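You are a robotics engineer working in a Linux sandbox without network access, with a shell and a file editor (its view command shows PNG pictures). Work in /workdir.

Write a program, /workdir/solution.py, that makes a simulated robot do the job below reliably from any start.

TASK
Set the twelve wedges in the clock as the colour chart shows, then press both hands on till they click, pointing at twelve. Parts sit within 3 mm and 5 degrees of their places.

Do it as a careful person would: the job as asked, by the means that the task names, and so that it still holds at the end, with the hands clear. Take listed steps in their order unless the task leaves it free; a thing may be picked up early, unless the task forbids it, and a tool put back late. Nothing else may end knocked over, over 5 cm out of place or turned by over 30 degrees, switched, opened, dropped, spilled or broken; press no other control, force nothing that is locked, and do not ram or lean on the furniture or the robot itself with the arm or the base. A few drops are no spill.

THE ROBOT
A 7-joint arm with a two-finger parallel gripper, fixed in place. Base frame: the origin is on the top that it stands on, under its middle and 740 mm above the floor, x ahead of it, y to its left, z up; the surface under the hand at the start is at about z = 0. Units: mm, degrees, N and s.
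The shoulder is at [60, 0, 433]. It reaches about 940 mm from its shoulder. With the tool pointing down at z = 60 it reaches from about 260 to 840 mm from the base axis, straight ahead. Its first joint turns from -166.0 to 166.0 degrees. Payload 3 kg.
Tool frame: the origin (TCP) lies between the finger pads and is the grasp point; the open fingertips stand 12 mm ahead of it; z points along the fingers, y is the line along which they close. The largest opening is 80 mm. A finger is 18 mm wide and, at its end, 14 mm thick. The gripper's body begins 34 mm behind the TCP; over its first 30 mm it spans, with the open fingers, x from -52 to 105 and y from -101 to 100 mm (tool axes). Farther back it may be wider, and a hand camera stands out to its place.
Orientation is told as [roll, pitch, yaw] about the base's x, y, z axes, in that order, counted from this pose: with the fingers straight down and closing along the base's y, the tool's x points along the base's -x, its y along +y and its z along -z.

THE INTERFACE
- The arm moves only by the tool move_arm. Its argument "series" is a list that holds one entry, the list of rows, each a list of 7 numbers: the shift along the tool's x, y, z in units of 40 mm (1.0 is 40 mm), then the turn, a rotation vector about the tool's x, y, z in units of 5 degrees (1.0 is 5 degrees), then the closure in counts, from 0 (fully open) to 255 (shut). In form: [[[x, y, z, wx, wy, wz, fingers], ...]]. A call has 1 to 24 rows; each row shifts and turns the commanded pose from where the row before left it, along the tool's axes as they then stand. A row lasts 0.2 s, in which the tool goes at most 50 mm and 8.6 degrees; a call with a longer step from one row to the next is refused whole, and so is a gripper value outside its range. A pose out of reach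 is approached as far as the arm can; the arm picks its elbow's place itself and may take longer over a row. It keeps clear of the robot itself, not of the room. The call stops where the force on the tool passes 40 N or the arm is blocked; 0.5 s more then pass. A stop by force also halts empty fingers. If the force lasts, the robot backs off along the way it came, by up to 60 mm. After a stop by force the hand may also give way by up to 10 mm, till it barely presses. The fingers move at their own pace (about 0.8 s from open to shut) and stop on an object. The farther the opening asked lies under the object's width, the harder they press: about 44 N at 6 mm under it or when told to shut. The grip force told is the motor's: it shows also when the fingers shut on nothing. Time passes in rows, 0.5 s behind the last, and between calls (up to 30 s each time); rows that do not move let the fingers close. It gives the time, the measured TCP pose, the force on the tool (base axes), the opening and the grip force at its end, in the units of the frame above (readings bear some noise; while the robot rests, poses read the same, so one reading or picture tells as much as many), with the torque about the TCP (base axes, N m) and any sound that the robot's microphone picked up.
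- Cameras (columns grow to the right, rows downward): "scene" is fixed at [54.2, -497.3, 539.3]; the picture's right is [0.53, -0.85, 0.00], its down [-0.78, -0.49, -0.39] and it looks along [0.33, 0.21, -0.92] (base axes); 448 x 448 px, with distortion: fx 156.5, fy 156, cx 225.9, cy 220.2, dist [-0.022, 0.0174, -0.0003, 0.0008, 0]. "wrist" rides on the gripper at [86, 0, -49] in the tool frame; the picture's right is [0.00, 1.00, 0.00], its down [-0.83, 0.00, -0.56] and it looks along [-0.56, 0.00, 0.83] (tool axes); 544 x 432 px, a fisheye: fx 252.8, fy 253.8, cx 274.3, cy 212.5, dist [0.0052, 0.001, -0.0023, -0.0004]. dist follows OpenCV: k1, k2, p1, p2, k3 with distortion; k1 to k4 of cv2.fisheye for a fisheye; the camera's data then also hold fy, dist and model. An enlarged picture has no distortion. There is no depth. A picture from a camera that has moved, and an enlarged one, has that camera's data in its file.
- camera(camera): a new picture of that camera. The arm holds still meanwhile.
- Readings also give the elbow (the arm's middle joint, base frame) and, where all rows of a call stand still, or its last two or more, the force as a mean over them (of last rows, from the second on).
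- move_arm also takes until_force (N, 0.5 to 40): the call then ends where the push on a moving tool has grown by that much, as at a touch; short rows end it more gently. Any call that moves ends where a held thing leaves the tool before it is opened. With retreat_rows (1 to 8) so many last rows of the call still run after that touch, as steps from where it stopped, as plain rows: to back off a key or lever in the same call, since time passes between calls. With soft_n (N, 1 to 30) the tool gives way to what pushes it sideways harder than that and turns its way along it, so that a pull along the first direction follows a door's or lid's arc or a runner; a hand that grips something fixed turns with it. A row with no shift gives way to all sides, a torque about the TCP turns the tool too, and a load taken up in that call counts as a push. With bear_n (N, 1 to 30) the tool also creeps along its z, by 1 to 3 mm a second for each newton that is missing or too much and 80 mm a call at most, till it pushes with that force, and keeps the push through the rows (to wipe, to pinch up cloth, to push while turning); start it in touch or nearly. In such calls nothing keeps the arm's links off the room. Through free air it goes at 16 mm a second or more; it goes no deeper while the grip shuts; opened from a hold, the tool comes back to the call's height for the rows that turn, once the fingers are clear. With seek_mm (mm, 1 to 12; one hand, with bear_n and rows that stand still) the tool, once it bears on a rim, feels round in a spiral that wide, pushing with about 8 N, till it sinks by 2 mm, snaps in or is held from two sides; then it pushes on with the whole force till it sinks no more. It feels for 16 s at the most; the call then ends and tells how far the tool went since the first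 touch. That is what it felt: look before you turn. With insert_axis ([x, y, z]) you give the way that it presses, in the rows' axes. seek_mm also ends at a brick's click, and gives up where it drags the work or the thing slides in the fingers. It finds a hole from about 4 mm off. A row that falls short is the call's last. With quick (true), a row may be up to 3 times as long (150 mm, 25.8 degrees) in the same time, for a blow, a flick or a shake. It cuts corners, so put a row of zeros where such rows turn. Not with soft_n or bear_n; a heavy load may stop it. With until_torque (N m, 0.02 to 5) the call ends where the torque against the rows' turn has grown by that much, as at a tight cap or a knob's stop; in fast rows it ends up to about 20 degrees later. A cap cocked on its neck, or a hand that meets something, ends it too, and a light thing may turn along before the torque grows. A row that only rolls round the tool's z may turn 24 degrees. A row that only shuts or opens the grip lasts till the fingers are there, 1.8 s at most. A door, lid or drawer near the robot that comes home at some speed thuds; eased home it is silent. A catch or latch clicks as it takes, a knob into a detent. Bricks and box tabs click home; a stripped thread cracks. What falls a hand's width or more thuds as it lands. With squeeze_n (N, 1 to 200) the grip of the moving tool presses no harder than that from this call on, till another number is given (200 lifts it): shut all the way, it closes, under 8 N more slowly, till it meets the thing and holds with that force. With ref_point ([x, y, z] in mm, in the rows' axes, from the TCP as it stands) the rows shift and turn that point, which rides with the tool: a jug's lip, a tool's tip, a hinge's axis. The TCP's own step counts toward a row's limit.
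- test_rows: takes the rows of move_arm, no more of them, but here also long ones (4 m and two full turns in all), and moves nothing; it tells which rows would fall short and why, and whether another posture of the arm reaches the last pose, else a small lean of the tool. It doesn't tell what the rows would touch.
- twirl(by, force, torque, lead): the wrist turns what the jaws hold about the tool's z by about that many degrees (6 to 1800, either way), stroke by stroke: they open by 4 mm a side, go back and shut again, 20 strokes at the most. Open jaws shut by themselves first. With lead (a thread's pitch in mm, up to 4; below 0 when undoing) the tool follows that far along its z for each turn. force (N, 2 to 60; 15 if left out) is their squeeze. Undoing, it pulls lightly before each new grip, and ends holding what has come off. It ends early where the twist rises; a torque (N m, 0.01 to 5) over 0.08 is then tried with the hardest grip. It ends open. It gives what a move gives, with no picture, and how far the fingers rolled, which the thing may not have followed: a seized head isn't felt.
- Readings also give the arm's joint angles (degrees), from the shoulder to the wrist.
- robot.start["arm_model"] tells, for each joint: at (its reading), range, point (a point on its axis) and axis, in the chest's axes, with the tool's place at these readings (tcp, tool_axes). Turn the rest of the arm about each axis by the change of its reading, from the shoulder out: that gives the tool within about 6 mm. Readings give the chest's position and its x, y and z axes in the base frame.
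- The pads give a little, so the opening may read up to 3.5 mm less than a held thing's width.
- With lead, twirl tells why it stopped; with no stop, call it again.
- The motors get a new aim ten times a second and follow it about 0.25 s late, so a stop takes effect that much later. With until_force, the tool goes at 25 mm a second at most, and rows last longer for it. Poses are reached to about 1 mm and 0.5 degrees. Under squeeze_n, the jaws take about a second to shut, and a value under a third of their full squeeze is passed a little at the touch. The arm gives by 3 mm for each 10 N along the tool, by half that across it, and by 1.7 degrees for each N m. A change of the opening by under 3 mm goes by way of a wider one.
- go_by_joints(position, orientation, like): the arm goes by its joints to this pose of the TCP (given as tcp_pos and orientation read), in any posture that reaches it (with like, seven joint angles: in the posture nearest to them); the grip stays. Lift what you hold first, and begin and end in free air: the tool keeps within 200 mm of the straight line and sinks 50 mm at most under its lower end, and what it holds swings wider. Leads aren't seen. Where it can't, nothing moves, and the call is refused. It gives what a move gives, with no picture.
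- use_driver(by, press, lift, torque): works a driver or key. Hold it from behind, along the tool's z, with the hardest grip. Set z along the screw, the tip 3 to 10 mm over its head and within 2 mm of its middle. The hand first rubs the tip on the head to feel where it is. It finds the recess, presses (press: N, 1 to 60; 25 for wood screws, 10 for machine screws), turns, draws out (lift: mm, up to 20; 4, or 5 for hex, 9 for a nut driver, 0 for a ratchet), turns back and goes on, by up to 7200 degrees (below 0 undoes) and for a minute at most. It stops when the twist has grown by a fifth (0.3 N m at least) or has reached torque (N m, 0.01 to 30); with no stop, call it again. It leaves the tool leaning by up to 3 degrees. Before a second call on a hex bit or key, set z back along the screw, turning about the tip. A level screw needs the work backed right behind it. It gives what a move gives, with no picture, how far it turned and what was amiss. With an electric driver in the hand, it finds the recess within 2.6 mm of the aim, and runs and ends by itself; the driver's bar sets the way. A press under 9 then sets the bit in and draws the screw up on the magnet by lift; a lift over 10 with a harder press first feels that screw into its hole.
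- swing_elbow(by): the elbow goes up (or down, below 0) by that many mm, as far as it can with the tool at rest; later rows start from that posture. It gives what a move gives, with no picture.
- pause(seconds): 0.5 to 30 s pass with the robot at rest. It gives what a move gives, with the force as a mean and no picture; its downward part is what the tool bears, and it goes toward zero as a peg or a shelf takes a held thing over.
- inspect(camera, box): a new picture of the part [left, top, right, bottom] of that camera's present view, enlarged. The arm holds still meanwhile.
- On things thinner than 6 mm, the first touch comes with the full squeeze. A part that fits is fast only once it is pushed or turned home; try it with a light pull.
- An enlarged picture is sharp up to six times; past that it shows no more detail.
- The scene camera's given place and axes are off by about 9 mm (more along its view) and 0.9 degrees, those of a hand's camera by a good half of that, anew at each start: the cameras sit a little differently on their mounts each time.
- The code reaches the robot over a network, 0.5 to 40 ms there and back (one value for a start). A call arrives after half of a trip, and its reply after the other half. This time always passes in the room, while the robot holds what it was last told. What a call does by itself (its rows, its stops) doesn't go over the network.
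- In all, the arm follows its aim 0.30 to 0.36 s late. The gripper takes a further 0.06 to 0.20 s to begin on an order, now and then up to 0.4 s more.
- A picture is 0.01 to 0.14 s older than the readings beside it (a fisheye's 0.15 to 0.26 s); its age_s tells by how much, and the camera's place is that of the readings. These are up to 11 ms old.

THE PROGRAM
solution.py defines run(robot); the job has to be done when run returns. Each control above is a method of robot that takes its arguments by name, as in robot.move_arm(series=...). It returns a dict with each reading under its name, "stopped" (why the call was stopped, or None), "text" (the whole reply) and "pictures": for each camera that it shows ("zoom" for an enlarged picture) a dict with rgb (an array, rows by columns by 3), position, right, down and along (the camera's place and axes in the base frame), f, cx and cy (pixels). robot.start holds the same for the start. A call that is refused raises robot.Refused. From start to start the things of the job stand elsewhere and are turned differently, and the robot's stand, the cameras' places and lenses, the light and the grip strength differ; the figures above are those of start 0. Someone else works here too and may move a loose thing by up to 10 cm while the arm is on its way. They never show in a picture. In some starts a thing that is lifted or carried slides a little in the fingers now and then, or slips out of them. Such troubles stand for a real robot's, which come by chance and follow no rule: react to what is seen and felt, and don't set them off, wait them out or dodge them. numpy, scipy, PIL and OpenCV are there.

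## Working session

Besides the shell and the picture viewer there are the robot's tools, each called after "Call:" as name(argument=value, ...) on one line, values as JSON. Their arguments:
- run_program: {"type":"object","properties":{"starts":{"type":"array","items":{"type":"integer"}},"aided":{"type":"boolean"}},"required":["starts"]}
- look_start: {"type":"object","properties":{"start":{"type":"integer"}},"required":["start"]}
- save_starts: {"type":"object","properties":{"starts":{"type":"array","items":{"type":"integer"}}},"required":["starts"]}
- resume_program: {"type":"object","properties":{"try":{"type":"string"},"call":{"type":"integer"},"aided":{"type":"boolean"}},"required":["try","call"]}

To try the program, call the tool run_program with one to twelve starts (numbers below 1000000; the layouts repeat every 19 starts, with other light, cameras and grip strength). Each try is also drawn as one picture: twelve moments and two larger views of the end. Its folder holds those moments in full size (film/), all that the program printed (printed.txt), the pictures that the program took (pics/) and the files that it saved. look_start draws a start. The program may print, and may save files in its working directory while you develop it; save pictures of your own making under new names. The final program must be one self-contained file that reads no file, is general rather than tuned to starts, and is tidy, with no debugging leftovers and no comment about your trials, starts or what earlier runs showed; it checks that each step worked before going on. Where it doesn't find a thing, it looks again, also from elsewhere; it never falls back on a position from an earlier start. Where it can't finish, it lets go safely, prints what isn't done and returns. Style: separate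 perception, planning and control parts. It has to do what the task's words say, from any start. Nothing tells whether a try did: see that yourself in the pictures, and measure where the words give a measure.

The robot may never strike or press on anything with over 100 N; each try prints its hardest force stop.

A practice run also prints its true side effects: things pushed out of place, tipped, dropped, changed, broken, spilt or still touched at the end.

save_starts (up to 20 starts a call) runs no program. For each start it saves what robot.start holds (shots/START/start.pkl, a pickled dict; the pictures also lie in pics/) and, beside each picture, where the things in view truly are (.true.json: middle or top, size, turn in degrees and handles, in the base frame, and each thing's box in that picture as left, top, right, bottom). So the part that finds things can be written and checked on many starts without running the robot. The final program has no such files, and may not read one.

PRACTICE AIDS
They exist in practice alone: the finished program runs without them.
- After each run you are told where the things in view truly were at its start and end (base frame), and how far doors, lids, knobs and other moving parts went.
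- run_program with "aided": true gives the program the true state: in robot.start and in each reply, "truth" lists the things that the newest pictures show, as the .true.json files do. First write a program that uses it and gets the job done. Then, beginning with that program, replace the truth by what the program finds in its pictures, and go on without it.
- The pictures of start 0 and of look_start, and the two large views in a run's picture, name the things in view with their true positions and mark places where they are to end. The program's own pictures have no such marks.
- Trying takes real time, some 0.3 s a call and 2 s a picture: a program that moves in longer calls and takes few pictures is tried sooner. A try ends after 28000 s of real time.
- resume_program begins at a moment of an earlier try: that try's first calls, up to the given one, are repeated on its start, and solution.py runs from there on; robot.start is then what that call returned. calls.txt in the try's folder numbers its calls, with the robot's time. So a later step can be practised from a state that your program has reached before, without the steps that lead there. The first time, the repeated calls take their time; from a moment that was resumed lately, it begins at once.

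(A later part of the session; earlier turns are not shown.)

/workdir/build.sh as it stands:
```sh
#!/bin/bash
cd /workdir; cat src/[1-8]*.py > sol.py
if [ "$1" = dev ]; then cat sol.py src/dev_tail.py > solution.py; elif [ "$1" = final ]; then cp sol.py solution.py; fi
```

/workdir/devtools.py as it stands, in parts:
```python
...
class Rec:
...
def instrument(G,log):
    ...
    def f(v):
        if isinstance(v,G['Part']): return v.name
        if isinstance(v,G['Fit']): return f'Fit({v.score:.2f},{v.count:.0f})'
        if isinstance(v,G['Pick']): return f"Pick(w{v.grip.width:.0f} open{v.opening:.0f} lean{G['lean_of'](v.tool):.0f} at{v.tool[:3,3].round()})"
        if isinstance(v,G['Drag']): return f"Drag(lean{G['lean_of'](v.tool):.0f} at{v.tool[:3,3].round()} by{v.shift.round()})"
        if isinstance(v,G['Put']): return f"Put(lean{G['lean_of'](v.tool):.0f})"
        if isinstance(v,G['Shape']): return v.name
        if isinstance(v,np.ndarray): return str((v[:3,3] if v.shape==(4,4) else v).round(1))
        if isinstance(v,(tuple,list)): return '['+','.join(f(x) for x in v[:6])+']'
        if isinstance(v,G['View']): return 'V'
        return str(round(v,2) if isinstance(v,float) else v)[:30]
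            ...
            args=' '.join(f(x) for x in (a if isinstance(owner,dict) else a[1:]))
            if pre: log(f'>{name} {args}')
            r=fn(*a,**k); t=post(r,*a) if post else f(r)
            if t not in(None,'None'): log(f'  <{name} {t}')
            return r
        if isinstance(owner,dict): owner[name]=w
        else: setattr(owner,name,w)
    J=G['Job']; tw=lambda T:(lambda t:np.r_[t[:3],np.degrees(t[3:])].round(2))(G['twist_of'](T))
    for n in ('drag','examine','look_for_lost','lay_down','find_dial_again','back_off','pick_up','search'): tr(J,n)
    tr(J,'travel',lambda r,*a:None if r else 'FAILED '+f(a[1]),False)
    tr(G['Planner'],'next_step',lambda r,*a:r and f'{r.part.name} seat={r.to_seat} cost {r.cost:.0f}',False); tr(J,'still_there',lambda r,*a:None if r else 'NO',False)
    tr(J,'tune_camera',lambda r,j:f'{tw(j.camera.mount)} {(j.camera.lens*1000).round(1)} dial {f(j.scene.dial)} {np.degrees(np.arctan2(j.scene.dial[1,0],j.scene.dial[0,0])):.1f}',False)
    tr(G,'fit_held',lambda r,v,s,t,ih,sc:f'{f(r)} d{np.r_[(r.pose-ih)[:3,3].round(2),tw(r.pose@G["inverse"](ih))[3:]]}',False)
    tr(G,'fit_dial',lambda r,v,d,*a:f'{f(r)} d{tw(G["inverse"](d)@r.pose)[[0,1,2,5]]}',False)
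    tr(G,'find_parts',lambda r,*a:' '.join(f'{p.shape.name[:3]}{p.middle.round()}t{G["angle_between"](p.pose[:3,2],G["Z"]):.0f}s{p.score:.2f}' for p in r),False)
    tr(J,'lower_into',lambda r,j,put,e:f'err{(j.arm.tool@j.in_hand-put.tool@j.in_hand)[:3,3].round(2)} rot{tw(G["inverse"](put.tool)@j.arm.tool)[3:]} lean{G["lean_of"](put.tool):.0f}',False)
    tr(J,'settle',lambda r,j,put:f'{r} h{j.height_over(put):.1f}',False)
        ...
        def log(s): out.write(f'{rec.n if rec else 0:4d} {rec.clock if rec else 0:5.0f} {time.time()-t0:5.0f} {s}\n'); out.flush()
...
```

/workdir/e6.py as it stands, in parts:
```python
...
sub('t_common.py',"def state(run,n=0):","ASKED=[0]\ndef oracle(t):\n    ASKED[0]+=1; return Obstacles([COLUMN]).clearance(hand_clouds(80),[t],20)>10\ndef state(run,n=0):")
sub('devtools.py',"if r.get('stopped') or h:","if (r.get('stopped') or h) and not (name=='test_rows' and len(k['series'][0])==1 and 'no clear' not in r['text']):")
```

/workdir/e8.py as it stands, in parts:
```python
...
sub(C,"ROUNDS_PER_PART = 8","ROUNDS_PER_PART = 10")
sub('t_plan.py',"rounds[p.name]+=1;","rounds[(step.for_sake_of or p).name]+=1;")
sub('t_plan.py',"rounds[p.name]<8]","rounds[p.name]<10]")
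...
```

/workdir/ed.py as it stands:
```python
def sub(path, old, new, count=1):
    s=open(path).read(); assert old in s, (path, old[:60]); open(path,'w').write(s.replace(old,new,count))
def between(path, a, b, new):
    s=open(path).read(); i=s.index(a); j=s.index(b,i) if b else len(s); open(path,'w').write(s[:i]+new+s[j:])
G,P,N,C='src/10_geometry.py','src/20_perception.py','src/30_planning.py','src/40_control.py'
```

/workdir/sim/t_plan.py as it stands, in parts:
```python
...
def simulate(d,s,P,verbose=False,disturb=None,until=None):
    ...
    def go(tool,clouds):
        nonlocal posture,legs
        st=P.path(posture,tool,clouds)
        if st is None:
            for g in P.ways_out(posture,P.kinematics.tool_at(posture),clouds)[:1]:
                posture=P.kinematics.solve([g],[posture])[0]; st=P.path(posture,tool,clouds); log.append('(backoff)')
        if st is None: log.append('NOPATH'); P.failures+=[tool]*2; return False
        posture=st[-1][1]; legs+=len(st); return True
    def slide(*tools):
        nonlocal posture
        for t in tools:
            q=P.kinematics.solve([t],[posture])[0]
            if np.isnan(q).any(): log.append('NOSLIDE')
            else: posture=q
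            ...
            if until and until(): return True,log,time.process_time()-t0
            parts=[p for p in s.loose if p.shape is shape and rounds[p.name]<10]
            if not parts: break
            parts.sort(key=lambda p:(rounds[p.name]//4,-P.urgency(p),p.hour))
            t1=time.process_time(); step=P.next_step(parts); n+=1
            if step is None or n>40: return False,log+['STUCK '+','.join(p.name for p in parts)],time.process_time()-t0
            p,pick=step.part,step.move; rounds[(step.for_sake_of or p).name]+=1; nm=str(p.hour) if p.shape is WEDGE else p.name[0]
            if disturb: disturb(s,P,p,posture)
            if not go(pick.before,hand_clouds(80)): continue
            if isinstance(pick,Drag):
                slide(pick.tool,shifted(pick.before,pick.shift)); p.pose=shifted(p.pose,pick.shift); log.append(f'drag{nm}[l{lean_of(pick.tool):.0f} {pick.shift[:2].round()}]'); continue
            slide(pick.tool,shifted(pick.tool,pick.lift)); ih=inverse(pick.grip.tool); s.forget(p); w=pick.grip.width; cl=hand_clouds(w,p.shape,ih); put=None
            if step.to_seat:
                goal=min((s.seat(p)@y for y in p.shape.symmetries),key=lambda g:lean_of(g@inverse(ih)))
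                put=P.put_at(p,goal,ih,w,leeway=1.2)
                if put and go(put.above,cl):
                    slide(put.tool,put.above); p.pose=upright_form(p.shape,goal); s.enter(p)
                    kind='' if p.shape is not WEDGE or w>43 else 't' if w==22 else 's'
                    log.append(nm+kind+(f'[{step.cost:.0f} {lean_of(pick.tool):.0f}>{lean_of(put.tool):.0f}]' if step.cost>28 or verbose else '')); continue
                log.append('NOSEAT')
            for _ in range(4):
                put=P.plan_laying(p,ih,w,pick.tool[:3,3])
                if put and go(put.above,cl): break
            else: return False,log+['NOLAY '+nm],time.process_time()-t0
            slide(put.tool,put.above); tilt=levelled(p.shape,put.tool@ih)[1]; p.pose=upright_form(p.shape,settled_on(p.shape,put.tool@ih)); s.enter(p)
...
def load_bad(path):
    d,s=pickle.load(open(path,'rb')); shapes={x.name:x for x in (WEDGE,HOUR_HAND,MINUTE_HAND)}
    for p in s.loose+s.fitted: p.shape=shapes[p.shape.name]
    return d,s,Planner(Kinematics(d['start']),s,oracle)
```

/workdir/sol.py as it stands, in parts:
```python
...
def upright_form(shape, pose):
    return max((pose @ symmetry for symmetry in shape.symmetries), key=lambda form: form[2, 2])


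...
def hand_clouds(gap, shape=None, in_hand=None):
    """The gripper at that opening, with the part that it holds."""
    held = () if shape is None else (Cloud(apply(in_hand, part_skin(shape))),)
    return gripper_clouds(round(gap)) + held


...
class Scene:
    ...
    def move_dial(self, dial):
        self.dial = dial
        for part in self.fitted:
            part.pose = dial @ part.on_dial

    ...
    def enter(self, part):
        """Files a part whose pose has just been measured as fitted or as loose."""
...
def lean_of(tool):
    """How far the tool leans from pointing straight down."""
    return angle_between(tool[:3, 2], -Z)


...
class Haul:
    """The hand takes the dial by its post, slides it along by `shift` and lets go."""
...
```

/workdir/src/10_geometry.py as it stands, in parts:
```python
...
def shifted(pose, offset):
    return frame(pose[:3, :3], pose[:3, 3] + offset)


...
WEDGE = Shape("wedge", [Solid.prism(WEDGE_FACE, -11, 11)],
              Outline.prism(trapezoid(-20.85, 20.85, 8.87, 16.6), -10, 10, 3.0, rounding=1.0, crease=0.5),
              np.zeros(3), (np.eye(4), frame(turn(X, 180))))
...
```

```bash
cd /workdir && sed -n 1,400p src/20_perception.py
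```

```text
# ======================================================================================
# Perception
# ======================================================================================

TABLE_COLOUR = np.array([0.82, 1.0, 0.86])
WOOD_BRIGHTNESS, CHART_TAN = 1.6, 1.68  # against the table's green in the same light
GAMMA, CLIPPED = 2.2, 200  # a value this high may have been cut off
POINTS_PER_EDGE, RIM_INSET = 8, 0.25
SURE = 0.8  # the score from which a part's pose is beyond doubt


class Camera:
    """What is learnt about the wrist camera: its true place on the mount, its lens and its colour cast."""

    def __init__(self):
        self.mount = np.eye(4)
        self.lens = np.zeros(3)  # errors of the principal point and of the focal length, in focal lengths
        self.balance = np.ones(3)


class Colours:
    """A picture's pixels sorted into table, wood and the rest. `light` is 1 for the lit table's green."""

    def __init__(self, rgb):
        rgb = cv2.GaussianBlur(np.asarray(rgb, np.float32), (0, 0), 0.8)
        self.hue, self.saturation, value = cv2.split(cv2.cvtColor(rgb + 2, cv2.COLOR_RGB2HSV))
        self.table = self.within(108, 160) & (self.saturation > 0.1) & (self.saturation < 0.31)
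        self.wood = self.within(28, 44) & (self.saturation > 0.27) & (self.saturation < 0.55)
        levels = np.r_[value[self.table], value[self.wood] / WOOD_BRIGHTNESS]
        self.exposure = np.percentile(levels, 60) if len(levels) > 500 else 128.0
        self.light = value / self.exposure
        self.table &= self.light > 0.3
        self.wood &= self.light > 0.55
        self.ground_light = (self.light * (self.table + self.wood / WOOD_BRIGHTNESS)).astype(np.float32)
        shade = self.within(44, 160) & (self.saturation > 0.12) & (self.saturation < 0.42) & (self.light < 1.15)
        self.other = ~(self.table | self.wood | shade)
        self.paper = (self.saturation < 0.16) & (self.light > 0.8) & ~self.table

    def within(self, low, high):
        return (self.hue - low) % 360 < high - low


def balance_on_table(views, camera):
    """Takes the colour cast out by the table's known green."""
    rgb = np.concatenate([view.rgb[view.open_pixels] for view in views]) + 2
    tint = np.log(rgb / rgb[:, 1:2])
    green = np.log(TABLE_COLOUR)
    for width in (0.2, 0.12, 0.08, 0.06):
        near = np.abs(tint - green).max(axis=1) < width
        near &= tint[:, 0] + tint[:, 2] < -0.2
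        green = np.median(tint[near], axis=0) if near.any() else green
    camera.balance = TABLE_COLOUR / np.exp(green)


class View:
    """One picture, with the solids that are known to stand in its way."""

    def __init__(self, picture, camera, screens=()):
        axes = np.c_[picture["right"], picture["down"], picture["along"]]
        self.told = frame(Rotation.from_matrix(axes).as_matrix(), picture["position"])
        self.camera, self.screens = camera, list(screens)
        self.rgb = np.asarray(picture["rgb"], np.float32)
        self.fisheye = np.asarray(picture["dist"], float) if picture.get("model") == "fisheye" else None
        self.told_focal = np.array([picture["f"], picture.get("fy", picture["f"])])
        self.told_centre = np.array([picture["cx"], picture["cy"]]) - (0 if self.fisheye is None else 0.5)

    @property
    def focal(self):
        return self.told_focal * (1 + self.camera.lens[2])

    @property
    def centre(self):
        return self.told_centre + self.told_focal * self.camera.lens[:2]

    @property
    def pose(self):
        return self.told @ self.camera.mount

    @property
    def eye(self):
        return self.pose[:3, 3]

    def project(self, points):
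        local = apply(inverse(self.pose), points)
        if self.fisheye is None:
            return local[..., :2] / np.maximum(local[..., 2:], 1e-3) * self.focal + self.centre
        aside = np.linalg.norm(local[..., :2], axis=-1, keepdims=True) + 1e-9
        angle = np.arctan2(aside, local[..., 2:])
        bent = angle * np.polyval(np.r_[self.fisheye[::-1], 1], np.minimum(angle, 1.3) ** 2)
        return local[..., :2] * bent / aside * self.focal + self.centre

    def rays(self, pixels):
        plane = (np.asarray(pixels, float) - self.centre) / self.focal
        if self.fisheye is not None:
            bent = np.linalg.norm(plane, axis=-1, keepdims=True) + 1e-9
            angle = bent / np.polyval(np.r_[self.fisheye[::-1], 1], bent ** 2)
            plane = plane * np.tan(np.minimum(angle, 1.5)) / bent
        return unit(at_height(plane, 1.0)) @ self.pose[:3, :3].T

    def meet_level(self, pixels, z):
        rays = self.rays(pixels)
        return self.eye + rays * (z - self.eye[2]) / np.minimum(rays[..., 2:], -0.05)

    def shows(self, points, border=3, screens=()):
        """For each point, whether it lies in the picture and behind no known solid."""
        pixels = self.project(points)
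        seen = ((pixels > border) & (pixels < np.array(self.rgb.shape[1::-1]) - 1 - border)).all(axis=1)
        if self.fisheye is not None:
            seen &= np.linalg.norm((pixels - self.centre) / self.focal, axis=1) < 1.04
        eye = self.eye
        for solid in [*self.screens, *screens]:
            if seen.any():
                seen[seen] = ~solid.hides(eye, points[seen])
        return seen

    @cached_property
    def colours(self):
        return Colours(self.rgb * self.camera.balance)

    @cached_property
    def open_pixels(self):
        """Mask of the pixels that look past the robot."""
        rows, columns = self.rgb.shape[:2]
        pixels = np.stack(np.meshgrid(np.arange(1.5, columns, 4), np.arange(1.5, rows, 4)), axis=-1)
        seen = self.shows(self.eye + 1500 * self.rays(pixels.reshape(-1, 2)), border=0).reshape(pixels.shape[:2])
        return np.pad((cv2.resize(seen.astype(np.float32), (columns, rows)) > 0.9)[1:-1, 1:-1], 1)

    def pixels_behind(self, solids):
        """Mask of the pixels that the solids cover."""
        mask = np.zeros(self.rgb.shape[:2], np.uint8)
        for solid in solids:
            corners = solid.corners
            points = np.concatenate([corners * (1 - share) + corner * share
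                                     for corner in corners[::len(corners) // 12 + 1] for share in (0, 0.25, 0.5)])
            points = points[dot(unit(points - self.eye), self.pose[:3, 2]) > 0.2]
            if len(points) > 2:
                cv2.fillConvexPoly(mask, cv2.convexHull(self.project(points).round().astype(np.int32)), 1)
        return mask > 0

    def sample(self, image, points):
        """The image's values where the points appear."""
        pixels = self.project(points).astype(np.float32)
        rows = pixels.reshape(len(pixels), -1, 2)
        values = [cv2.remap(image, rows[i:i + 30000], None, cv2.INTER_LINEAR, borderMode=cv2.BORDER_REPLICATE)
                  for i in range(0, len(rows), 30000)]
        return np.concatenate(values).reshape(pixels.shape[:-1] + image.shape[2:])


def robot_screens(tool, gap):
    """The parts of the robot that can hide things from the wrist camera."""
    hand = [PALM.grown(2), *(finger.grown(1) for finger in finger_solids(gap))]
    return [solid.placed(tool) for solid in hand] + [solid.grown(4) for solid in STAND]


# ---- Matching outlines with pictures -------------------------------------------------

@dataclass
class Trace:
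    """An outline as found in one picture: the picture's edge lies `gap` from each point along `normal`."""
    points: np.ndarray
    normal: np.ndarray
    gap: np.ndarray
    weight: np.ndarray
    contrast: np.ndarray
    pixel: np.ndarray
    is_rim: np.ndarray

    def slopes(self, pose):
        """How the gaps close as the outline shifts and turns in the axes of that pose."""
        normal = self.normal @ pose[:3, :3]
        return np.c_[normal, np.cross(apply(inverse(pose), self.points), normal)]

    @property
    def noise(self):
        return 0.1 + 0.6 * self.pixel

    @property
    def agreement(self):
        return self.contrast / (1 + (self.gap / (0.3 + self.pixel)) ** 4)


def trace_outline(view, outline, reach, screens=()):
    """Searches the picture for the edge that lies within `reach` of each visible point of the outline."""
    rays = unit(outline.points - view.eye)
    facing = -np.c_[dot(outline.first, rays), dot(outline.second, rays)]
    most, least, glossy = facing.max(axis=1), facing.min(axis=1), outline.rounding > 0
    is_rim = (most > 0) & (least <= 0.15 * glossy)
    is_crease = ~is_rim & ((least > 0.15) | (outline.shade > 0))
    normal = np.cross(outline.along, rays)
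    weight = np.minimum(2 * np.linalg.norm(normal, axis=1), 1) * (is_rim * outline.rim + is_crease * outline.crease)
    outward = unit(sum(face * (2 - face[:, 2:]) for face in (outline.first, outline.second)))
    # A glossy face seen at a slant mirrors the ground, and a lower edge lies in its own shadow.
    weight *= np.where(glossy, np.clip((most - 0.1) / 0.25, 0, 1) * (1 + 0.4 * np.minimum(outward[:, 2], 0)), 1)
    normal = unit(normal) * np.sign(dot(normal, np.where(outline.shade[:, None] > 0, outline.second, outward)))[:, None]
    points = outline.points + outline.rounding[:, None] * np.where(is_rim[:, None], normal, outward)
    keep = weight > 0.05
    keep[keep] = view.shows(points[keep], screens=screens)
    points, normal, weight = points[keep], normal[keep], weight[keep]
    if not keep.any():
        return Trace(points, normal, *[weight] * 5)

    pixel = np.linalg.norm(points - view.eye, axis=1) / view.focal[0]
    step = np.maximum(np.maximum(0.5 * pixel, 0.08), reach / 12)
    offsets = step[:, None] * np.arange(-17, 18)
    across = points[:, None] + offsets[..., None] * normal[:, None]
    aside = outline.along[keep][:, None] * np.maximum(pixel, 0.4)[:, None, None]
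    profile = view.sample(view.rgb, np.stack([across - aside, across, across + aside], axis=1)).mean(axis=1)
    slope = 5 * ndimage.gaussian_filter1d(profile, 2.0, axis=1, order=1, mode="nearest")
    strength = np.where(outline.shade[keep, None] > 0, -slope.sum(axis=2) / 3 ** 0.5, np.linalg.norm(slope, axis=2))
    is_peak = (strength >= np.roll(strength, 1, axis=1)) & (strength > np.roll(strength, -1, axis=1))
    nearness = np.exp(-0.5 * (offsets / np.maximum(reach, 2 * pixel)[:, None]) ** 2)
    merit = is_peak * np.sqrt(np.maximum(strength, 0)) * nearness
    row, best = np.arange(len(points)), merit[:, 3:-3].argmax(axis=1) + 3
    before, peak, after = (strength[row, best + i] for i in (-1, 0, 1))
    fine = np.clip(0.5 * (before - after) / np.minimum(before - 2 * peak + after, -1e-6), -0.5, 0.5)
    contrast = (merit[row, best] > 0) * peak ** 2 / (peak ** 2 + 12.0 ** 2)
    return Trace(points, normal, offsets[row, best] + fine * step, weight, contrast, pixel, is_rim[keep])


def solve_robustly(slopes, traces, reach, stiffness, strain):
    """The step that closes the traces' gaps, outliers aside, against springs that are strained already."""
    gap, noise = (np.concatenate([getattr(t, name) for t in traces]) for name in ("gap", "noise"))
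    weight = np.concatenate([t.weight * t.contrast for t in traces]) / noise ** 2
    scale = np.maximum(reach / 3, 0.7 * noise)
    step = np.zeros(len(stiffness))
    for width in (3, 2, 1, 1):
        w = weight / (1 + ((gap - slopes @ step) / (width * scale)) ** 2) ** 2
        step = np.linalg.solve(slopes.T * w @ slopes + np.diag(stiffness), slopes.T @ (w * gap) - stiffness * strain)
    return step


def springs(shifts, turns):
    """Stiffnesses for a pose that is known to so many mm and degrees along its own axes."""
    return np.r_[np.broadcast_to(shifts, 3), np.radians(np.broadcast_to(turns, 3))] ** -2.0


@dataclass
class Fit:
    """A pose, the share of the outline that the pictures confirm, and how many points were in view."""
    pose: np.ndarray
    score: float
    count: float


def fit_outline(views, outline, pose, reaches, stiffness=springs(10, 20), own=(), screens=()):
    """Moves an outline onto the edges in the pictures; `own` are solids that move with it and hide parts of it.

    Shine on a rounded edge makes a whole rim look a little inset, so that inset is solved for too.
    The points of one edge share their error, so the springs count for as many of them.
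    """
    start, stiffness = pose, POINTS_PER_EDGE * np.r_[stiffness, RIM_INSET ** -2]

    def traces_at(reach):
        placed = outline.placed(pose)
        hiding = [*screens, *(solid.placed(pose).grown(-0.6) for solid in own)]
        return [trace_outline(view, placed, reach, hiding) for view in views]

    for reach in reaches:
        traces = traces_at(reach)
        slopes = np.concatenate([np.c_[t.slopes(pose), t.is_rim] for t in traces])
        pose = pose @ nudge(solve_robustly(slopes, traces, reach, stiffness, np.r_[twist_of(inverse(start) @ pose), 0])[:6])
    traces = traces_at(0.5)
    count = sum(t.weight.sum() for t in traces)
    return Fit(pose, sum((t.weight * t.agreement).sum() for t in traces) / max(count, 1e-6), count)


def fit_part(views, shape, pose, reaches, stiffness=springs(20, 40), screens=(), axes=np.eye(3)):
    """Fits a part's outline. The springs act at its middle, along the given axes."""
    pivot = frame(axes, apply(pose, shape.middle))
    offset = inverse(pivot) @ pose
    own = [solid.placed(offset) for solid in shape.solids] if len(shape.solids) > 1 else ()
    fit = fit_outline(views, shape.outline.placed(offset), pivot, reaches, stiffness, own, screens)
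    return Fit(fit.pose @ offset, fit.score, fit.count)


# ---- The dial ------------------------------------------------------------------------

def dial_outline(fitted=()):
    """The dial's edges, with those of the parts that are fitted to it."""
    outline = DIAL_RIM if any(part.shape is not WEDGE for part in fitted) else DIAL_RIM + POST_OUTLINE
    for hour in set(HOURS) - {part.hour for part in fitted}:
        outline += POCKET_RIM.placed(hour_frame(hour))
    for part in fitted:
        outline += part.shape.outline.placed(part.on_dial, weight=0.15)
    return outline


def fit_dial(views, dial, fitted, screens, reaches=(2.5, 1.5, 1, 0.6)):
    own = [solid.placed(part.on_dial) for part in fitted for solid in part.shape.solids] + [DIAL_BODY.grown(-1.5)]
    return fit_outline(views, dial_outline(fitted), dial, reaches, springs((20, 20, 0.01), (0.001, 0.001, 10)), own, screens)


def calibrate_on_dial(views, camera, dial):
    """Finds the camera's true mount and lens, together with the dial, from views taken all round it."""
    outline = dial_outline()
    stiffness = np.r_[springs((30, 30, 0.001), (0.001, 0.001, 10)), springs(8, 1), np.array([0.003, 0.003, 0.01]) ** -2]
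    for reach in (6, 5, 4, 3, 2, 1.5, 1, 1, 0.7, 0.7):
        traces = [trace_outline(view, outline.placed(dial), reach) for view in views]
        slopes = []
        for trace, view in zip(traces, views):
            by_mount, local = trace.slopes(view.pose), apply(inverse(view.pose), trace.points)
            by_lens = np.c_[by_mount[:, :2] * local[:, 2:], dot(by_mount[:, :2], local[:, :2])]
            slopes.append(np.c_[trace.slopes(dial), -by_mount, by_lens])
        strain = np.r_[0, 0, dial[2, 3], 0, 0, 0, twist_of(camera.mount), camera.lens]
        step = solve_robustly(np.concatenate(slopes), traces, reach, stiffness, strain)
        dial, camera.mount = dial @ nudge(step[:6]), camera.mount @ nudge(step[6:12])
        camera.lens = camera.lens + step[12:]
    return fit_outline(views, outline, dial, ())


def find_dial(views, screens, around=None):
    """The dial, up to whole hours: twelve evenly spaced patches in a disc of wood. None if there is none."""
    def face_shade(view):
        light = np.where(view.colours.wood, view.colours.light, 0.01).astype(np.float32)
        size = int(30 * view.focal[0] / view.eye[2]) | 1
        shade = np.log(light / cv2.dilate(light, np.ones((size, size), np.uint8)))
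        return [np.where(view.colours.wood, np.maximum(shade, -0.5), -0.5), view.colours.wood]

    plan = PlanView(views, DIAL_FACE, face_shade, screens, around)
    shade, wood = plan.layers
    x, y = np.meshgrid(*[np.arange(-43, 44) * plan.CELL] * 2)
    radius, wave = np.hypot(x, y), np.exp(12j * np.arctan2(y, x))

    def mean_over(layer, region, factor=1.0):
        return cv2.filter2D(layer, -1, (region * factor / region.sum()).astype(np.float32))

    pockets = (radius > 75) & (radius < 111)
    shade = np.where(plan.seen, shade + 0.25, 0).astype(np.float32)
    response = -mean_over(shade, pockets, wave.real) - 1j * mean_over(shade, pockets, wave.imag)
    merit = np.abs(response) * mean_over(wood, radius < 45) * mean_over(wood, (radius > 117) & (radius < 125))
    best = np.unravel_index(merit.argmax(), merit.shape)
    if merit[best] < 0.015:
        return None
    return level_frame(*plan.points[best][:2], 0, np.degrees(np.angle(response[best])) / 12)


def turned_to_twelve(views, dial):
    """The dial's frame turned by whole hours so that its numerals read right."""
    scale, half = 3, 210
    numerals = np.zeros((2 * half, 2 * half), np.uint8)
    for hour in HOURS:
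        (width, height), _ = cv2.getTextSize(str(hour), cv2.FONT_HERSHEY_SIMPLEX, 1.55, 5)
        up, left = apply(hour_frame(hour), NUMERAL_RADIUS * scale * X)[:2]
        corner = int(half - left - width / 2), int(half - up + height / 2)
        cv2.putText(numerals, str(hour), corner, cv2.FONT_HERSHEY_SIMPLEX, 1.55, 255, 5)
    left, up = np.meshgrid(*[(half - np.arange(2 * half)) / scale] * 2)
    ring = np.abs(np.hypot(left, up) - NUMERAL_RADIUS) < 11
    wanted = cv2.GaussianBlur(numerals.astype(np.float32), (0, 0), scale)[ring]
    face = at_height(np.c_[up[ring], left[ring]], DIAL_FACE)
    matches = np.zeros(12)
    for view in views:
        grey = view.rgb[..., 0] + 2
        size = int(5 * view.focal[0] / (view.eye[2] - DIAL_FACE)) | 1
        ink = 1 - grey / cv2.morphologyEx(grey, cv2.MORPH_CLOSE, np.ones((size, size), np.uint8))
        ink = cv2.GaussianBlur(ink * view.open_pixels, (0, 0), size / 5)
        matches += [view.sample(ink, apply(dial @ hour_frame(hour), face)) @ (wanted - wanted.mean()) for hour in HOURS]
    return dial @ hour_frame(HOURS[matches.argmax()])


# ---- The table and what stands on it -------------------------------------------------

class PlanView:
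    """Layers made from several pictures, laid on one level and averaged."""
    CELL = 3.0

    def __init__(self, views, z, layers_of, screens=(), around=None):
        low, high = ((-450, -1150), (1150, 1150)) if around is None else (around[:2] - 330, around[:2] + 330)
        self.points = at_height(np.stack(np.meshgrid(*map(np.arange, low, high, [self.CELL] * 2)), axis=-1), z)
        total, weights = 0.0, 1e-6
        for view in views:
            clear = view.open_pixels & ~view.pixels_behind(screens)
            values = view.sample(np.dstack([clear, *layers_of(view)]).astype(np.float32), self.points)
            weight = (values[..., 0] > 0.99) * (500 / np.linalg.norm(self.points - view.eye, axis=-1)) ** 4
            total, weights = total + weight[..., None] * values[..., 1:], weights + weight
        self.layers = list(np.moveaxis(total / weights[..., None], -1, 0).astype(np.float32))
        self.seen = weights > 1e-3

    def opened(self, mask, width):
        disc = cv2.getStructuringElement(cv2.MORPH_ELLIPSE, (int(width / self.CELL) | 1,) * 2)
        return cv2.morphologyEx(mask.astype(np.uint8), cv2.MORPH_OPEN, disc) > 0

    def patches(self, mask, least_area):
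        """The convex outlines of the mask's patches, the largest first."""
        count, labels, stats, _ = cv2.connectedComponentsWithStats(mask.astype(np.uint8))
        areas = stats[:, cv2.CC_STAT_AREA] * self.CELL ** 2
        return [cv2.convexHull(self.points[labels == i][:, :2].astype(np.float32))[:, 0]
                for i in sorted(range(1, count), key=lambda i: -areas[i]) if areas[i] > least_area]

    def inside(self, polygon, by):
        solid = Solid.prism(polygon, -1000, 1000)
        return solid.distance(self.points.reshape(-1, 3)).reshape(self.seen.shape) < -by


def find_table(views):
    """The outline of the table's top, or None."""
    plan = PlanView(views, 0, lambda view: [view.colours.table])
    patches = plan.patches(plan.opened(plan.layers[0] > 0.5, 12), 60000)
    return cv2.approxPolyDP(np.concatenate([cv2.convexHull(np.concatenate(patches))]), 10, True)[:, 0] if patches else None
```

```bash
cd /workdir && sed -n 400,770p src/20_perception.py; cat v/rp.log
```

```text
def chart_likeness(views, poses):
    """How well the pictures show a tan dial with coloured patches on white card at each pose."""
    tan = apply(CHART_DIAL, at_height(np.r_[circle(42, 5), circle(98)[1::2]], 0))
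    patches = apply(CHART_DIAL, at_height(circle(92, 12), 0))
    paper = apply(CHART_FACE, at_height([(x, y) for x in (-195, 55, 198) for y in (-138, 100)]
                                        + [(68, -20), (198, -20), (-150, -138), (10, -138), (-70, 112)], 0))
    ahead = at_height([(x, -115) for x in np.linspace(-190, 190, 5)], 4)
    groups = np.repeat(np.arange(4), [len(tan), len(patches), len(paper), len(ahead)])
    points = np.einsum("pij,nj->pni", poses[:, :3, :3], np.r_[tan, patches, paper, ahead]) + poses[:, None, :3, 3]
    normals = poses[:, :3, :3] @ CHART_FACE[:3, 2]
    total = np.zeros(len(poses))
    for view in views:
        colours = view.colours
        wanted = np.dstack([colours.wood, colours.other & ~colours.paper, colours.paper, colours.table | colours.wood])
        votes = view.sample(((wanted - 0.6) * view.open_pixels[..., None]).astype(np.float32), points)
        faces_us = dot(normals, unit(view.eye - points[:, 0])) > 0.25
        total += faces_us * votes[:, np.arange(len(groups)), groups].mean(axis=1)
    return total


def find_chart(views, table, least_score):
    """The chart's pose, or None."""
    plan = PlanView(views, CHART_DIAL[2, 3], lambda view: [view.colours.wood])
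    likely = (cv2.blur(plan.layers[0], (15, 15)) > 0.45) & plan.inside(table, 30)
    spots = plan.points[::6, ::6][likely[::6, ::6]]
    middle = frame(origin=CHART_DIAL[:3, 3] * [1, 1, 0])
    poses = np.array([level_frame(x, y, 0, np.degrees(np.arctan2(y, x)) - 90 + yaw) @ inverse(middle)
                      for x, y, _ in spots for yaw in range(-75, 76, 15)]).reshape(-1, 4, 4)
    if not len(poses):
        return None
    steps = np.array([middle @ level_frame(x, y, 0, yaw) @ inverse(middle)
                      for x, y, yaw in itertools.product((-4, 0, 4), (-4, 0, 4), (-3, 0, 3))])
    fits = []
    for pose in poses[np.argsort(-chart_likeness(views, poses))[:5]]:
        for _ in range(6):
            pose = pose @ steps[chart_likeness(views, pose @ steps).argmax()]
        fits.append(fit_chart(views, pose))
    best = max(fits, key=lambda fit: fit.score * min(fit.count, 200))
    return best.pose if best.score > least_score and best.count > 100 else None


def fit_chart(views, pose):
    views = [view for view in views if apply(inverse(pose @ CHART_FACE), view.eye)[2] > 80]
    if not views:
        return Fit(pose, 0.0, 0.0)
    return fit_outline(views, CHART_OUTLINE, pose, (8, 6, 4, 3, 2), springs((50, 50, 0.01), (0.001, 0.001, 25)))


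def read_chart(views, chart):
    """The colours of the chart's patches from one to twelve, against the tan beside them; None if one is not in view."""
    colours = []
    for hour in HOURS:
        place = chart @ CHART_DIAL @ hour_frame(hour)
        patch = apply(place, at_height(circle(6, 6) + (92, 0), 0))
        beside = apply(place, at_height([(x, side * 0.268 * x) for x in (90, 100, 110) for side in (-1, 1)], 0))
        showing = [view for view in views if view.shows(np.r_[patch, beside]).all()
                   and dot(place[:3, 2], unit(view.eye - patch[0])) > 0.3]
        if not showing:
            return None
        view = max(showing, key=lambda view: view.focal[0] / np.linalg.norm(view.eye - patch[0]))
        rgb = view.rgb * view.camera.balance
        colours.append(np.median(view.sample(rgb, patch), axis=0) * CHART_TAN / view.sample(rgb, beside).mean())
    return np.array(colours)


def find_boards(views, table, screens):
    plan = PlanView(views, BOARD_HEIGHT, lambda view: [view.colours.wood], screens)
    wood = plan.opened((plan.layers[0] > 0.5) & plan.inside(table, 10), 9)
    boxes = [cv2.minAreaRect(patch) for patch in plan.patches(wood, 12000)]
    return [Solid.prism(cv2.boxPoints((middle, np.add(size, 5), angle)), -10, BOARD_HEIGHT)
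            for middle, size, angle in boxes]


def find_clutter_and_spots(views, table, screens):
    """The solids of the large things that are no part of the job, and the spots where small things lie."""
    def stands_out(view):
        light = view.colours.light.astype(np.float32)
        dark = light < 0.55 * cv2.morphologyEx(light, cv2.MORPH_CLOSE, np.ones((11, 11), np.uint8))
        return [view.colours.other | dark]

    plan = PlanView(views, 14, stands_out, screens)
    odd = plan.layers[0] * plan.inside(table, 40)
    large = plan.opened(odd > 0.5, 60)
    clutter = []
    for patch in plan.patches(large, 5000):
        patch = cv2.approxPolyDP(patch, 3, True)[:, 0]
        crown = patch.mean(axis=0) + 0.75 * (patch - patch.mean(axis=0))
        clutter.append(Solid(np.r_[at_height(patch, 0), at_height(patch, 25), at_height(crown, CLUTTER_HEIGHT)]))
    odd = cv2.GaussianBlur(odd * ~ndimage.binary_dilation(large, iterations=3), (0, 0), 6 / plan.CELL)
    peaks = (odd == ndimage.maximum_filter(odd, 13)) & (odd > 0.3) & (np.linalg.norm(plan.points, axis=-1) < 980)
    return clutter, list(plan.points[peaks][np.argsort(-odd[peaks])])


# ---- Wedges and hands ----------------------------------------------------------------

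HUE_BANDS = ((-12, 11), (11, 31), (31, 62), (80, 135), (160, 205), (205, 250), (250, 305), (305, 348))


@dataclass
class Blob:
    """A patch that may be a part: its middle ray, its area (mm2), its darker parts' light and the planes that touch it."""
    view: View
    ray: np.ndarray
    area: float
    light: float
    normals: np.ndarray


@dataclass(eq=False)
class Part:
    shape: Shape
    pose: np.ndarray
    score: float = 1.0
    colour_costs: np.ndarray = None
    hour: int = 0
    on_dial: np.ndarray = None

    @property
    def middle(self):
        return apply(self.pose, self.shape.middle)

    @property
    def solids(self):
        return [solid.placed(self.pose) for solid in self.shape.solids]

    @property
    def name(self):
        return f"wedge {self.hour}" if self.shape is WEDGE else self.shape.name


def find_blobs(view, screens):
    """Patches that are neither table nor wood: taken whole, split by colour, and joined across narrow gaps."""
    colours = view.colours
    free = view.open_pixels & ~view.pixels_behind(screens)
    fringe = ndimage.binary_dilation(~free, iterations=2)
    vivid = colours.saturation > 0.2
    kinds = [free, colours.light < 0.5, ~vivid & (colours.light < 1.1), ~vivid & (colours.light > 0.8)]
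    kinds += [vivid & colours.within(*band) for band in HUE_BANDS]
    pixel = np.linalg.norm(view.meet_level(np.array(view.rgb.shape[1::-1]) / 2, 20) - view.eye) / view.focal[0]
    disc, wide_disc = (cv2.getStructuringElement(cv2.MORPH_ELLIPSE, (max(3, int(mm / pixel) | 1),) * 2) for mm in (2.2, 4.5))
    headings, blobs, taken = circle(1, 16), [], []
    for kind, bridge in [(kind, np.ones((2, 2))) for kind in kinds] + [(free, wide_disc)]:
        mask = cv2.morphologyEx((colours.other & free & kind).astype(np.uint8), cv2.MORPH_CLOSE, bridge)
        count, labels, stats, middles = cv2.connectedComponentsWithStats(cv2.morphologyEx(mask, cv2.MORPH_OPEN, disc))
        for i in range(1, count):
            size = np.linalg.norm(view.meet_level(middles[i], 20) - view.eye) / view.focal[0]
            area = stats[i, cv2.CC_STAT_AREA] * size ** 2
            if not 120 < area < 2600 or any(np.abs(stats[i, :4] - box).max() * size < 2 for box in taken):
                continue
            patch = labels == i
            if (patch & fringe).sum() * size > 40:
                continue
            taken.append(stats[i, :4])
            hull = cv2.convexHull(np.argwhere(patch)[:, ::-1].astype(np.int32))[:, 0]
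            touch = hull[(headings @ hull.T).argmax(axis=1)]
            normals = unit(np.cross(view.rays(touch + headings[:, ::-1] * [-1, 1]), view.rays(touch)))
            middle = view.rays((hull.max(axis=0) + hull.min(axis=0)) / 2)
            normals *= -np.sign(normals @ middle)[:, None]
            blobs.append(Blob(view, middle, area, float(np.percentile(colours.light[patch], 25)), normals))
    return blobs


def crossing(a, b):
    """The point where two blobs' rays pass each other, and by how much they miss."""
    lengths = np.linalg.lstsq(np.c_[a.ray, -b.ray], b.view.eye - a.view.eye, rcond=None)[0]
    on_a, on_b = a.view.eye + lengths[0] * a.ray, b.view.eye + lengths[1] * b.ray
    return (on_a + on_b) / 2, np.linalg.norm(on_a - on_b)


@lru_cache(maxsize=None)
def attitudes():
    """Rotations spread over all ways to lie."""
    heights = np.linspace(1, -1, 200)
    leans = Rotation.from_euler("yz", np.c_[np.arccos(heights), 2.39996 * np.arange(200)]).as_matrix()
    return np.array([lean @ turn(Z, spin) for lean in leans for spin in range(0, 360, 15)])


def likely_poses(shape, blobs, count):
    """Distinct poses in which the shape best fills the planes that touch the blobs."""
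    normals = np.concatenate([blob.normals for blob in blobs])
    limits = np.concatenate([blob.normals @ blob.view.eye for blob in blobs])
    rotations = attitudes()
    room = limits - ((normals @ rotations).reshape(-1, 3) @ shape.corners.T).max(axis=1).reshape(len(rotations), -1)
    origins = room @ np.linalg.pinv(normals).T
    misfit = np.sqrt(np.abs(room - origins @ normals.T) + 0.3).mean(axis=1)
    upright = rotations[:, 2, 2] > 0.999
    poses = []
    for turn_index in range(count):
        best = (misfit + (100 * ~upright if turn_index < 2 else 0)).argmin()
        poses.append(frame(rotations[best], origins[best]))
        for symmetry in shape.symmetries:
            likeness = np.einsum("nij,ij->n", rotations, rotations[best] @ symmetry[:3, :3])
            misfit[(likeness > 1 + 2 * np.cos(np.radians(25))) & (upright | (turn_index >= 2))] = np.inf
    return poses


def upright_form(shape, pose):
    return max((pose @ symmetry for symmetry in shape.symmetries), key=lambda form: form[2, 2])


def levelled(shape, pose):
    """The pose turned so that the part's lowest face is level, and the angle that this takes."""
    normals = (shape.solids[0].planes[:, :3] if shape is WEDGE else np.array([Z, -Z])) @ pose[:3, :3].T
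    normal, middle = normals[normals[:, 2].argmin()], apply(pose, shape.middle)
    tilt = angle_between(normal, -Z)
    return frame(turn(unit(np.cross(normal, -Z)), tilt), middle) @ shifted(pose, -middle), tilt


def height_off_support(shape, pose, dial):
    """How far the part's lowest point is above the nearest height at which it could rest there."""
    levels = [0, BOARD_HEIGHT]
    if np.linalg.norm(pose[:2, 3] - dial[:2, 3]) < DIAL_RADIUS + 15:
        levels += [POCKET_FLOOR, DIAL_FACE] + ([] if shape is WEDGE else [NUT_TOP, SLEEVE_TOP])
    return min(apply(pose, shape.corners)[:, 2].min() - np.array(levels), key=abs)


def fit_resting(views, shape, pose, dial, screens, play=10.0):
    """Refits a part that lies about, give or take `play`: flat on its support if the pictures allow that."""
    reaches = (2, 1.2, 0.7)
    free = fit_part(views, shape, pose, reaches, springs(play, 2 * play), screens)
    flat, tilt = levelled(shape, free.pose)
    height = height_off_support(shape, flat, dial)
    if tilt < 8 and abs(height) < 3:
        fit = fit_part(views, shape, shifted(flat, -height * Z), reaches, springs((5, 5, 0.01), (0.01, 0.01, 10)), screens)
        if fit.score > free.score - (0.15 if tilt < 3 else 0.06):
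            return fit
    return free


def fit_seated(views, shape, seat, screens):
    """Fits a part that is taken to be home: level and at the height of its seat."""
    return fit_part(views, shape, seat, (2, 1.2, 0.7), springs((2, 2, 0.3), (0.5, 0.5, 5)), screens)


def plausibility(shape, fit, dial):
    """The fit's score, less a penalty where the part would float, sink into the table or lie in an unusual way."""
    afloat = max(abs(height_off_support(shape, fit.pose, dial)) - 2, 0)
    return fit.score - min(0.04 * afloat, 0.2) - 0.03 * (upright_form(shape, fit.pose)[2, 2] < 0.7)


def match_part(views, blobs, hands, dial, screens):
    """The wedge, or the one of these hands, that best explains blobs seen from different places; or None."""
    def best_first(fits):
        return sorted(fits, key=lambda found: -plausibility(*found, dial))

    shapes = [WEDGE] if max(blob.area for blob in blobs) > 450 else []
    if max(blob.area for blob in blobs) < 900 and min(blob.light for blob in blobs) < 0.7:
        shapes += hands
    fits = best_first((shape, fit_part(views, shape, pose, (3, 2, 1.2), screens=screens))
                      for shape in shapes for pose in likely_poses(shape, blobs, 7))
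    fits = best_first((shape, fit_resting(views, shape, fit.pose, dial, screens)) for shape, fit in fits[:3])
    if not fits or fits[0][1].count < 25 or plausibility(*fits[0], dial) < 0.65:
        return None
    shape, fit = fits[0]
    score = min(plausibility(shape, fit, dial), 1 if shown_twice(views, shape, fit.pose) else SURE - 0.1)
    return Part(shape, upright_form(shape, fit.pose), score)


def shown_twice(views, shape, pose, screens=()):
    return sum(view.shows(apply(pose, shape.corners), screens=screens).all() for view in views) >= 2


def find_parts(views, dial, screens, known, doubtful):
    """The parts, other than the known ones, that two of the pictures show; with the doubtful ones that none betters."""
    blobs = [find_blobs(view, screens) for view in views]
    pairs = [(*crossing(a, b), a, b) for first, second in itertools.combinations(blobs, 2)
             for a in first for b in second if 0.4 < a.area / b.area < 2.5]
    pairs = [pair for pair in pairs if pair[1] < 7 and -2 < pair[0][2] < 75]
    hands = [hand for hand in (HOUR_HAND, MINUTE_HAND) if not any(part.shape is hand for part in known)]
    found, tried = list(doubtful), []
    for point, _, a, b in sorted(pairs, key=lambda pair: pair[1] - min(pair[2].area, pair[3].area) / 300):
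        settled = [*known, *(part for part in found if part.score >= SURE)]
        if (any(solid.distance(point[None])[0] < 6 for part in settled for solid in part.solids)
                or sum(np.linalg.norm(point - other) < 15 for other in tried) >= 4):
            continue
        tried.append(point)
        part = match_part(views, (a, b), hands, dial, [*screens, *(solid for other in settled for solid in other.solids)])
        if part and not any(overlap(part, other) for other in known):
            rivals = [other for other in found if overlap(part, other)]
            if all(part.score > rival.score for rival in rivals):
                found = [other for other in found if other not in rivals] + [part]
    return found


def overlap(a, b):
    return any(solid.distance(np.r_[[one.middle], apply(one.pose, (one.shape.corners + one.shape.middle) / 2)]).min() < 0
               for one, other in ((a, b), (b, a)) for solid in other.solids)


def face_colours(view, wedge, screens):
    """For each face in view: its colour against the light round about, its clipped channels, and whether it looks up."""
    levels = view.sample(view.colours.ground_light, wedge.middle + at_height(np.r_[circle(38), circle(50)], -WEDGE_HEIGHT / 2))
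    level = np.percentile(levels[levels > 0.3], 70) if (levels > 0.3).sum() > 8 else 1.0
    body = wedge.solids[0]
    for plane in body.planes:
        corners = body.corners[np.abs(body.corners @ plane[:3] + plane[3]) < 0.1]
        middle = corners.mean(axis=0)
        points = np.r_[corners + middle, (corners + 3 * middle) / 2] / 2
        seen = view.shows(points, screens=screens)
        if seen.sum() > 3 and plane[:3] @ unit(view.eye - middle) > 0.3:
            rgb = np.median(view.sample(view.rgb, points[seen]), axis=0)
            yield rgb * view.camera.balance / (view.colours.exposure * level), rgb > CLIPPED, plane[2] > 0.7


def face_costs(rgb, clipped, looks_up, wanted):
    """How unlikely each wanted colour is to look like this, over all the light and glare that such a face may get."""
    light, glare = (grid.reshape(-1, 1) for grid in np.meshgrid(np.exp(np.linspace(-3.5, 1, 46)), np.linspace(0, 1.9, 39) ** 2))
    if looks_up:
        shaded = 0.03 * (light > 0.25) * (light < 1)
        odds, noise = (np.exp(-0.5 * (np.log(light) / 0.25) ** 2) + shaded) * np.exp(-glare / 0.7), 0.06
    else:
        odds, noise = np.exp(-0.5 * (np.log(light / 0.2) / 0.6) ** 2 - glare / 0.1), 0.13
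    errors = (light * wanted[:, None] ** GAMMA + glare) ** (1 / GAMMA) - rgb
    errors = np.where(clipped, np.minimum(errors, 0), errors) / noise
    return -np.log(np.exp(-0.5 * dot(errors, errors)) @ odds[:, 0] / odds.sum() + 1e-4 * 3 ** clipped.sum())


def weigh_colours(views, wedge, screens, wanted):
    """Adds what the pictures that show the wedge in its present place say against each wanted colour."""
    costs = np.zeros(len(wanted)) if wedge.colour_costs is None else wedge.colour_costs
    for view in views:
        if fit_part([view], WEDGE, wedge.pose, (), screens=screens).score > 0.5:
            costs = costs + sum(face_costs(*face, wanted) for face in face_colours(view, wedge, screens))
    wedge.colour_costs = costs - costs.min()


def match_colours(wedges):
    """For each wedge, the hour whose colour it has, each hour used once. Of too many, the most doubtful get 0."""
    costs, hours = [wedge.colour_costs - 100 * wedge.score for wedge in wedges], [0] * len(wedges)
    for row, column in zip(*linear_sum_assignment(np.reshape(costs, (len(wedges), len(HOURS))))):
        hours[row] = HOURS[column]
    return hours


def fit_held(view, shape, tool, in_hand, skew):
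    """Where a part sits in the fingers, which hold it square to within `skew` degrees.

    One picture tells little of depth, so the part is taken to have moved no more than the picture demands:
    hardly at all, else by sliding, tilting or rolling in the fingers, and only then in any way that the pads allow.
    """
    def fit_from(x=0, z=0, tilt=0, roll=0, across=0.25, swing=0.7, looseness=1):
        start = tool @ frame(turn(Y, tilt), (x, 0, z)) @ in_hand @ frame(turn(Z, roll))
        stiffness = springs((across, 0.3, 6), (looseness * skew, swing, looseness * skew))
        return fit_part([view], shape, start, (3, 2, 1.2, 0.8, 0.5), stiffness, axes=tool[:3, :3])

    def merit(fit):
        """A pose that hides edges from the camera gains nothing by that."""
        return fit.score * min(fit.count / max(0.92 * unmoved.count, 1), 1)

    best = unmoved = fit_from()
    slid = [dict(z=z, looseness=2) for z in (0, 4, 8, 12)]
    tilted = [dict(z=z, tilt=tilt, swing=3, looseness=2) for z in (0, 4, 8) for tilt in (-5, 5)]
    rolled = [dict(z=z, roll=roll, swing=2, looseness=5) for z in (0, 4) for roll in range(-30, 31, 5) if shape is not WEDGE]
    turned = [dict(x=x, z=z, tilt=tilt, across=4, swing=12, looseness=4)
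              for x in (-6, 0, 6) for z in (0, 5, 10) for tilt in (0, -12, 12, -25, 25)]
    for starts, good_enough, gain in ((slid, 0.84, 0.05), (tilted + rolled, 0.8, 0.15), (turned, 0.62, 0.15)):
        if best.score < good_enough:
            other = max((fit_from(**start) for start in starts), key=merit)
            best = other if merit(other) > merit(best) + gain else best
    return Fit(inverse(tool) @ best.pose, best.score, best.count)
```

```bash
cd /workdir && ./build.sh && python - <<'E'
from ed import *
sub('t_plan.py',"""            if isinstance(pick,Drag):""","""            if isinstance(pick,Drag):""")
sub('t_plan.py',"""            if not go(pick.before,hand_clouds(80)): continue
""","""            if isinstance(pick,Haul):
                if not go(pick.pick.before,hand_clouds(80)): continue
                slide(pick.pick.tool,shifted(pick.pick.tool,pick.shift),shifted(pick.pick.before,pick.shift)); s.move_dial(shifted(s.dial,pick.shift))
                log.append(f'haul[l{lean_of(pick.pick.tool):.0f} {pick.shift[:2].round()} {time.process_time()-t1:.0f}s]'); continue
            if not go(pick.before,hand_clouds(80)): continue
""")
sub('t_plan.py',"p.pose=upright_form(p.shape,goal); s.enter(p)","p.pose=upright_form(p.shape,goal); s.pressed_on|={p.shape}-{WEDGE}; s.enter(p)")
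sub('t_plan.py',"    for p in s.loose+s.fitted: p.shape=shapes[p.shape.name]\n","    for p in s.loose+s.fitted: p.shape=shapes[p.shape.name]\n    s.pressed_on={p.shape for p in s.fitted}-{WEDGE}\n")
sub('devtools.py',"""        if isinstance(v,G['Put'])""","""        if isinstance(v,G['Haul']): return f"Haul({f(v.pick)} by{v.shift.round()})"
        if isinstance(v,G['Put'])""")
sub('devtools.py',"for n in ('drag',","for n in ('haul','drag',")
E
cat > t_bad.py <<'E'
from t_plan import *
import glob
for f in sys.argv[1:]:
    d,s,P=load_bad(f); at=s.dial[:2,3].round(); ok,log,t=simulate(d,s,P); print(f,at,ok,'%.0fs'%t,' '.join(log),flush=True)
E
cat v/rp.log; timeout 560 python t_bad.py v/bad_dial_12_6_0.pkl v/bad_dial_14_0_0.pkl v/bad_dial_16_0_0.pkl v/bad_dial_1_0_0.pkl v/bad_dial_5_0_0.pkl v/bad_dial_5_3_0.pkl
```

```text
v/bad_dial_12_6_0.pkl [217. 218.] True 39s haul[l0 [40.  0.] 3s] 10[37 35>30] 4 5 6 7 8 9 2s[68 0>0] h m
v/bad_dial_14_0_0.pkl [219. 196.] True 51s haul[l0 [50.  0.] 6s] shift6[10 w44 l8 t0 up1.0] 6s[62 30>30] 5s[80 30>30] 4[33 22>23] shift7[52 w44 l52 t8 up1.0] shift12[37 w44 l40 t0 up1.0] 1 2 3 7 8 9 10 12 11[40 30>30] h m
v/bad_dial_16_0_0.pkl [249. 162.] True 54s haul[l0 [30.  0.] 4s] 5s[80 30>30] 6s[80 22>22] shift7[30 w44 l40 t2 up1.0] 12 1 3 4 7 8 9 10 11 2s[67 11>0] h m
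v/bad_dial_1_0_0.pkl [149. 281.] True 38s haul[l0 [ 0. 50.] 5s] shift7[15 w44 l30 t0 up1.0] 7s[60 22>23] 6s[91 30>30] 12[37 38>37] 1 2 3 4 5 8 9 10 11s[78 7>8] h m
v/bad_dial_5_0_0.pkl [251. 179.] True 82s haul[l0 [20.  0.] 1s] 6s[59 23>23] shift6[54 w30 l30 t0 up1.0] 5s[63 30>30] 6s[77 30>30] 4 drag7[l33 [79. 14.]] 1 2 3 8 9 10 11 12 shift7[49 w28 l15 t0 up1.0] 7 h m
v/bad_dial_5_3_0.pkl [225. 225.] True 61s haul[l0 [20.  2.] 2s] 4[31 30>30] 2 3 7 8 10 11 12 drag1[l6 [-94.  16.]] 1 9 h m
```

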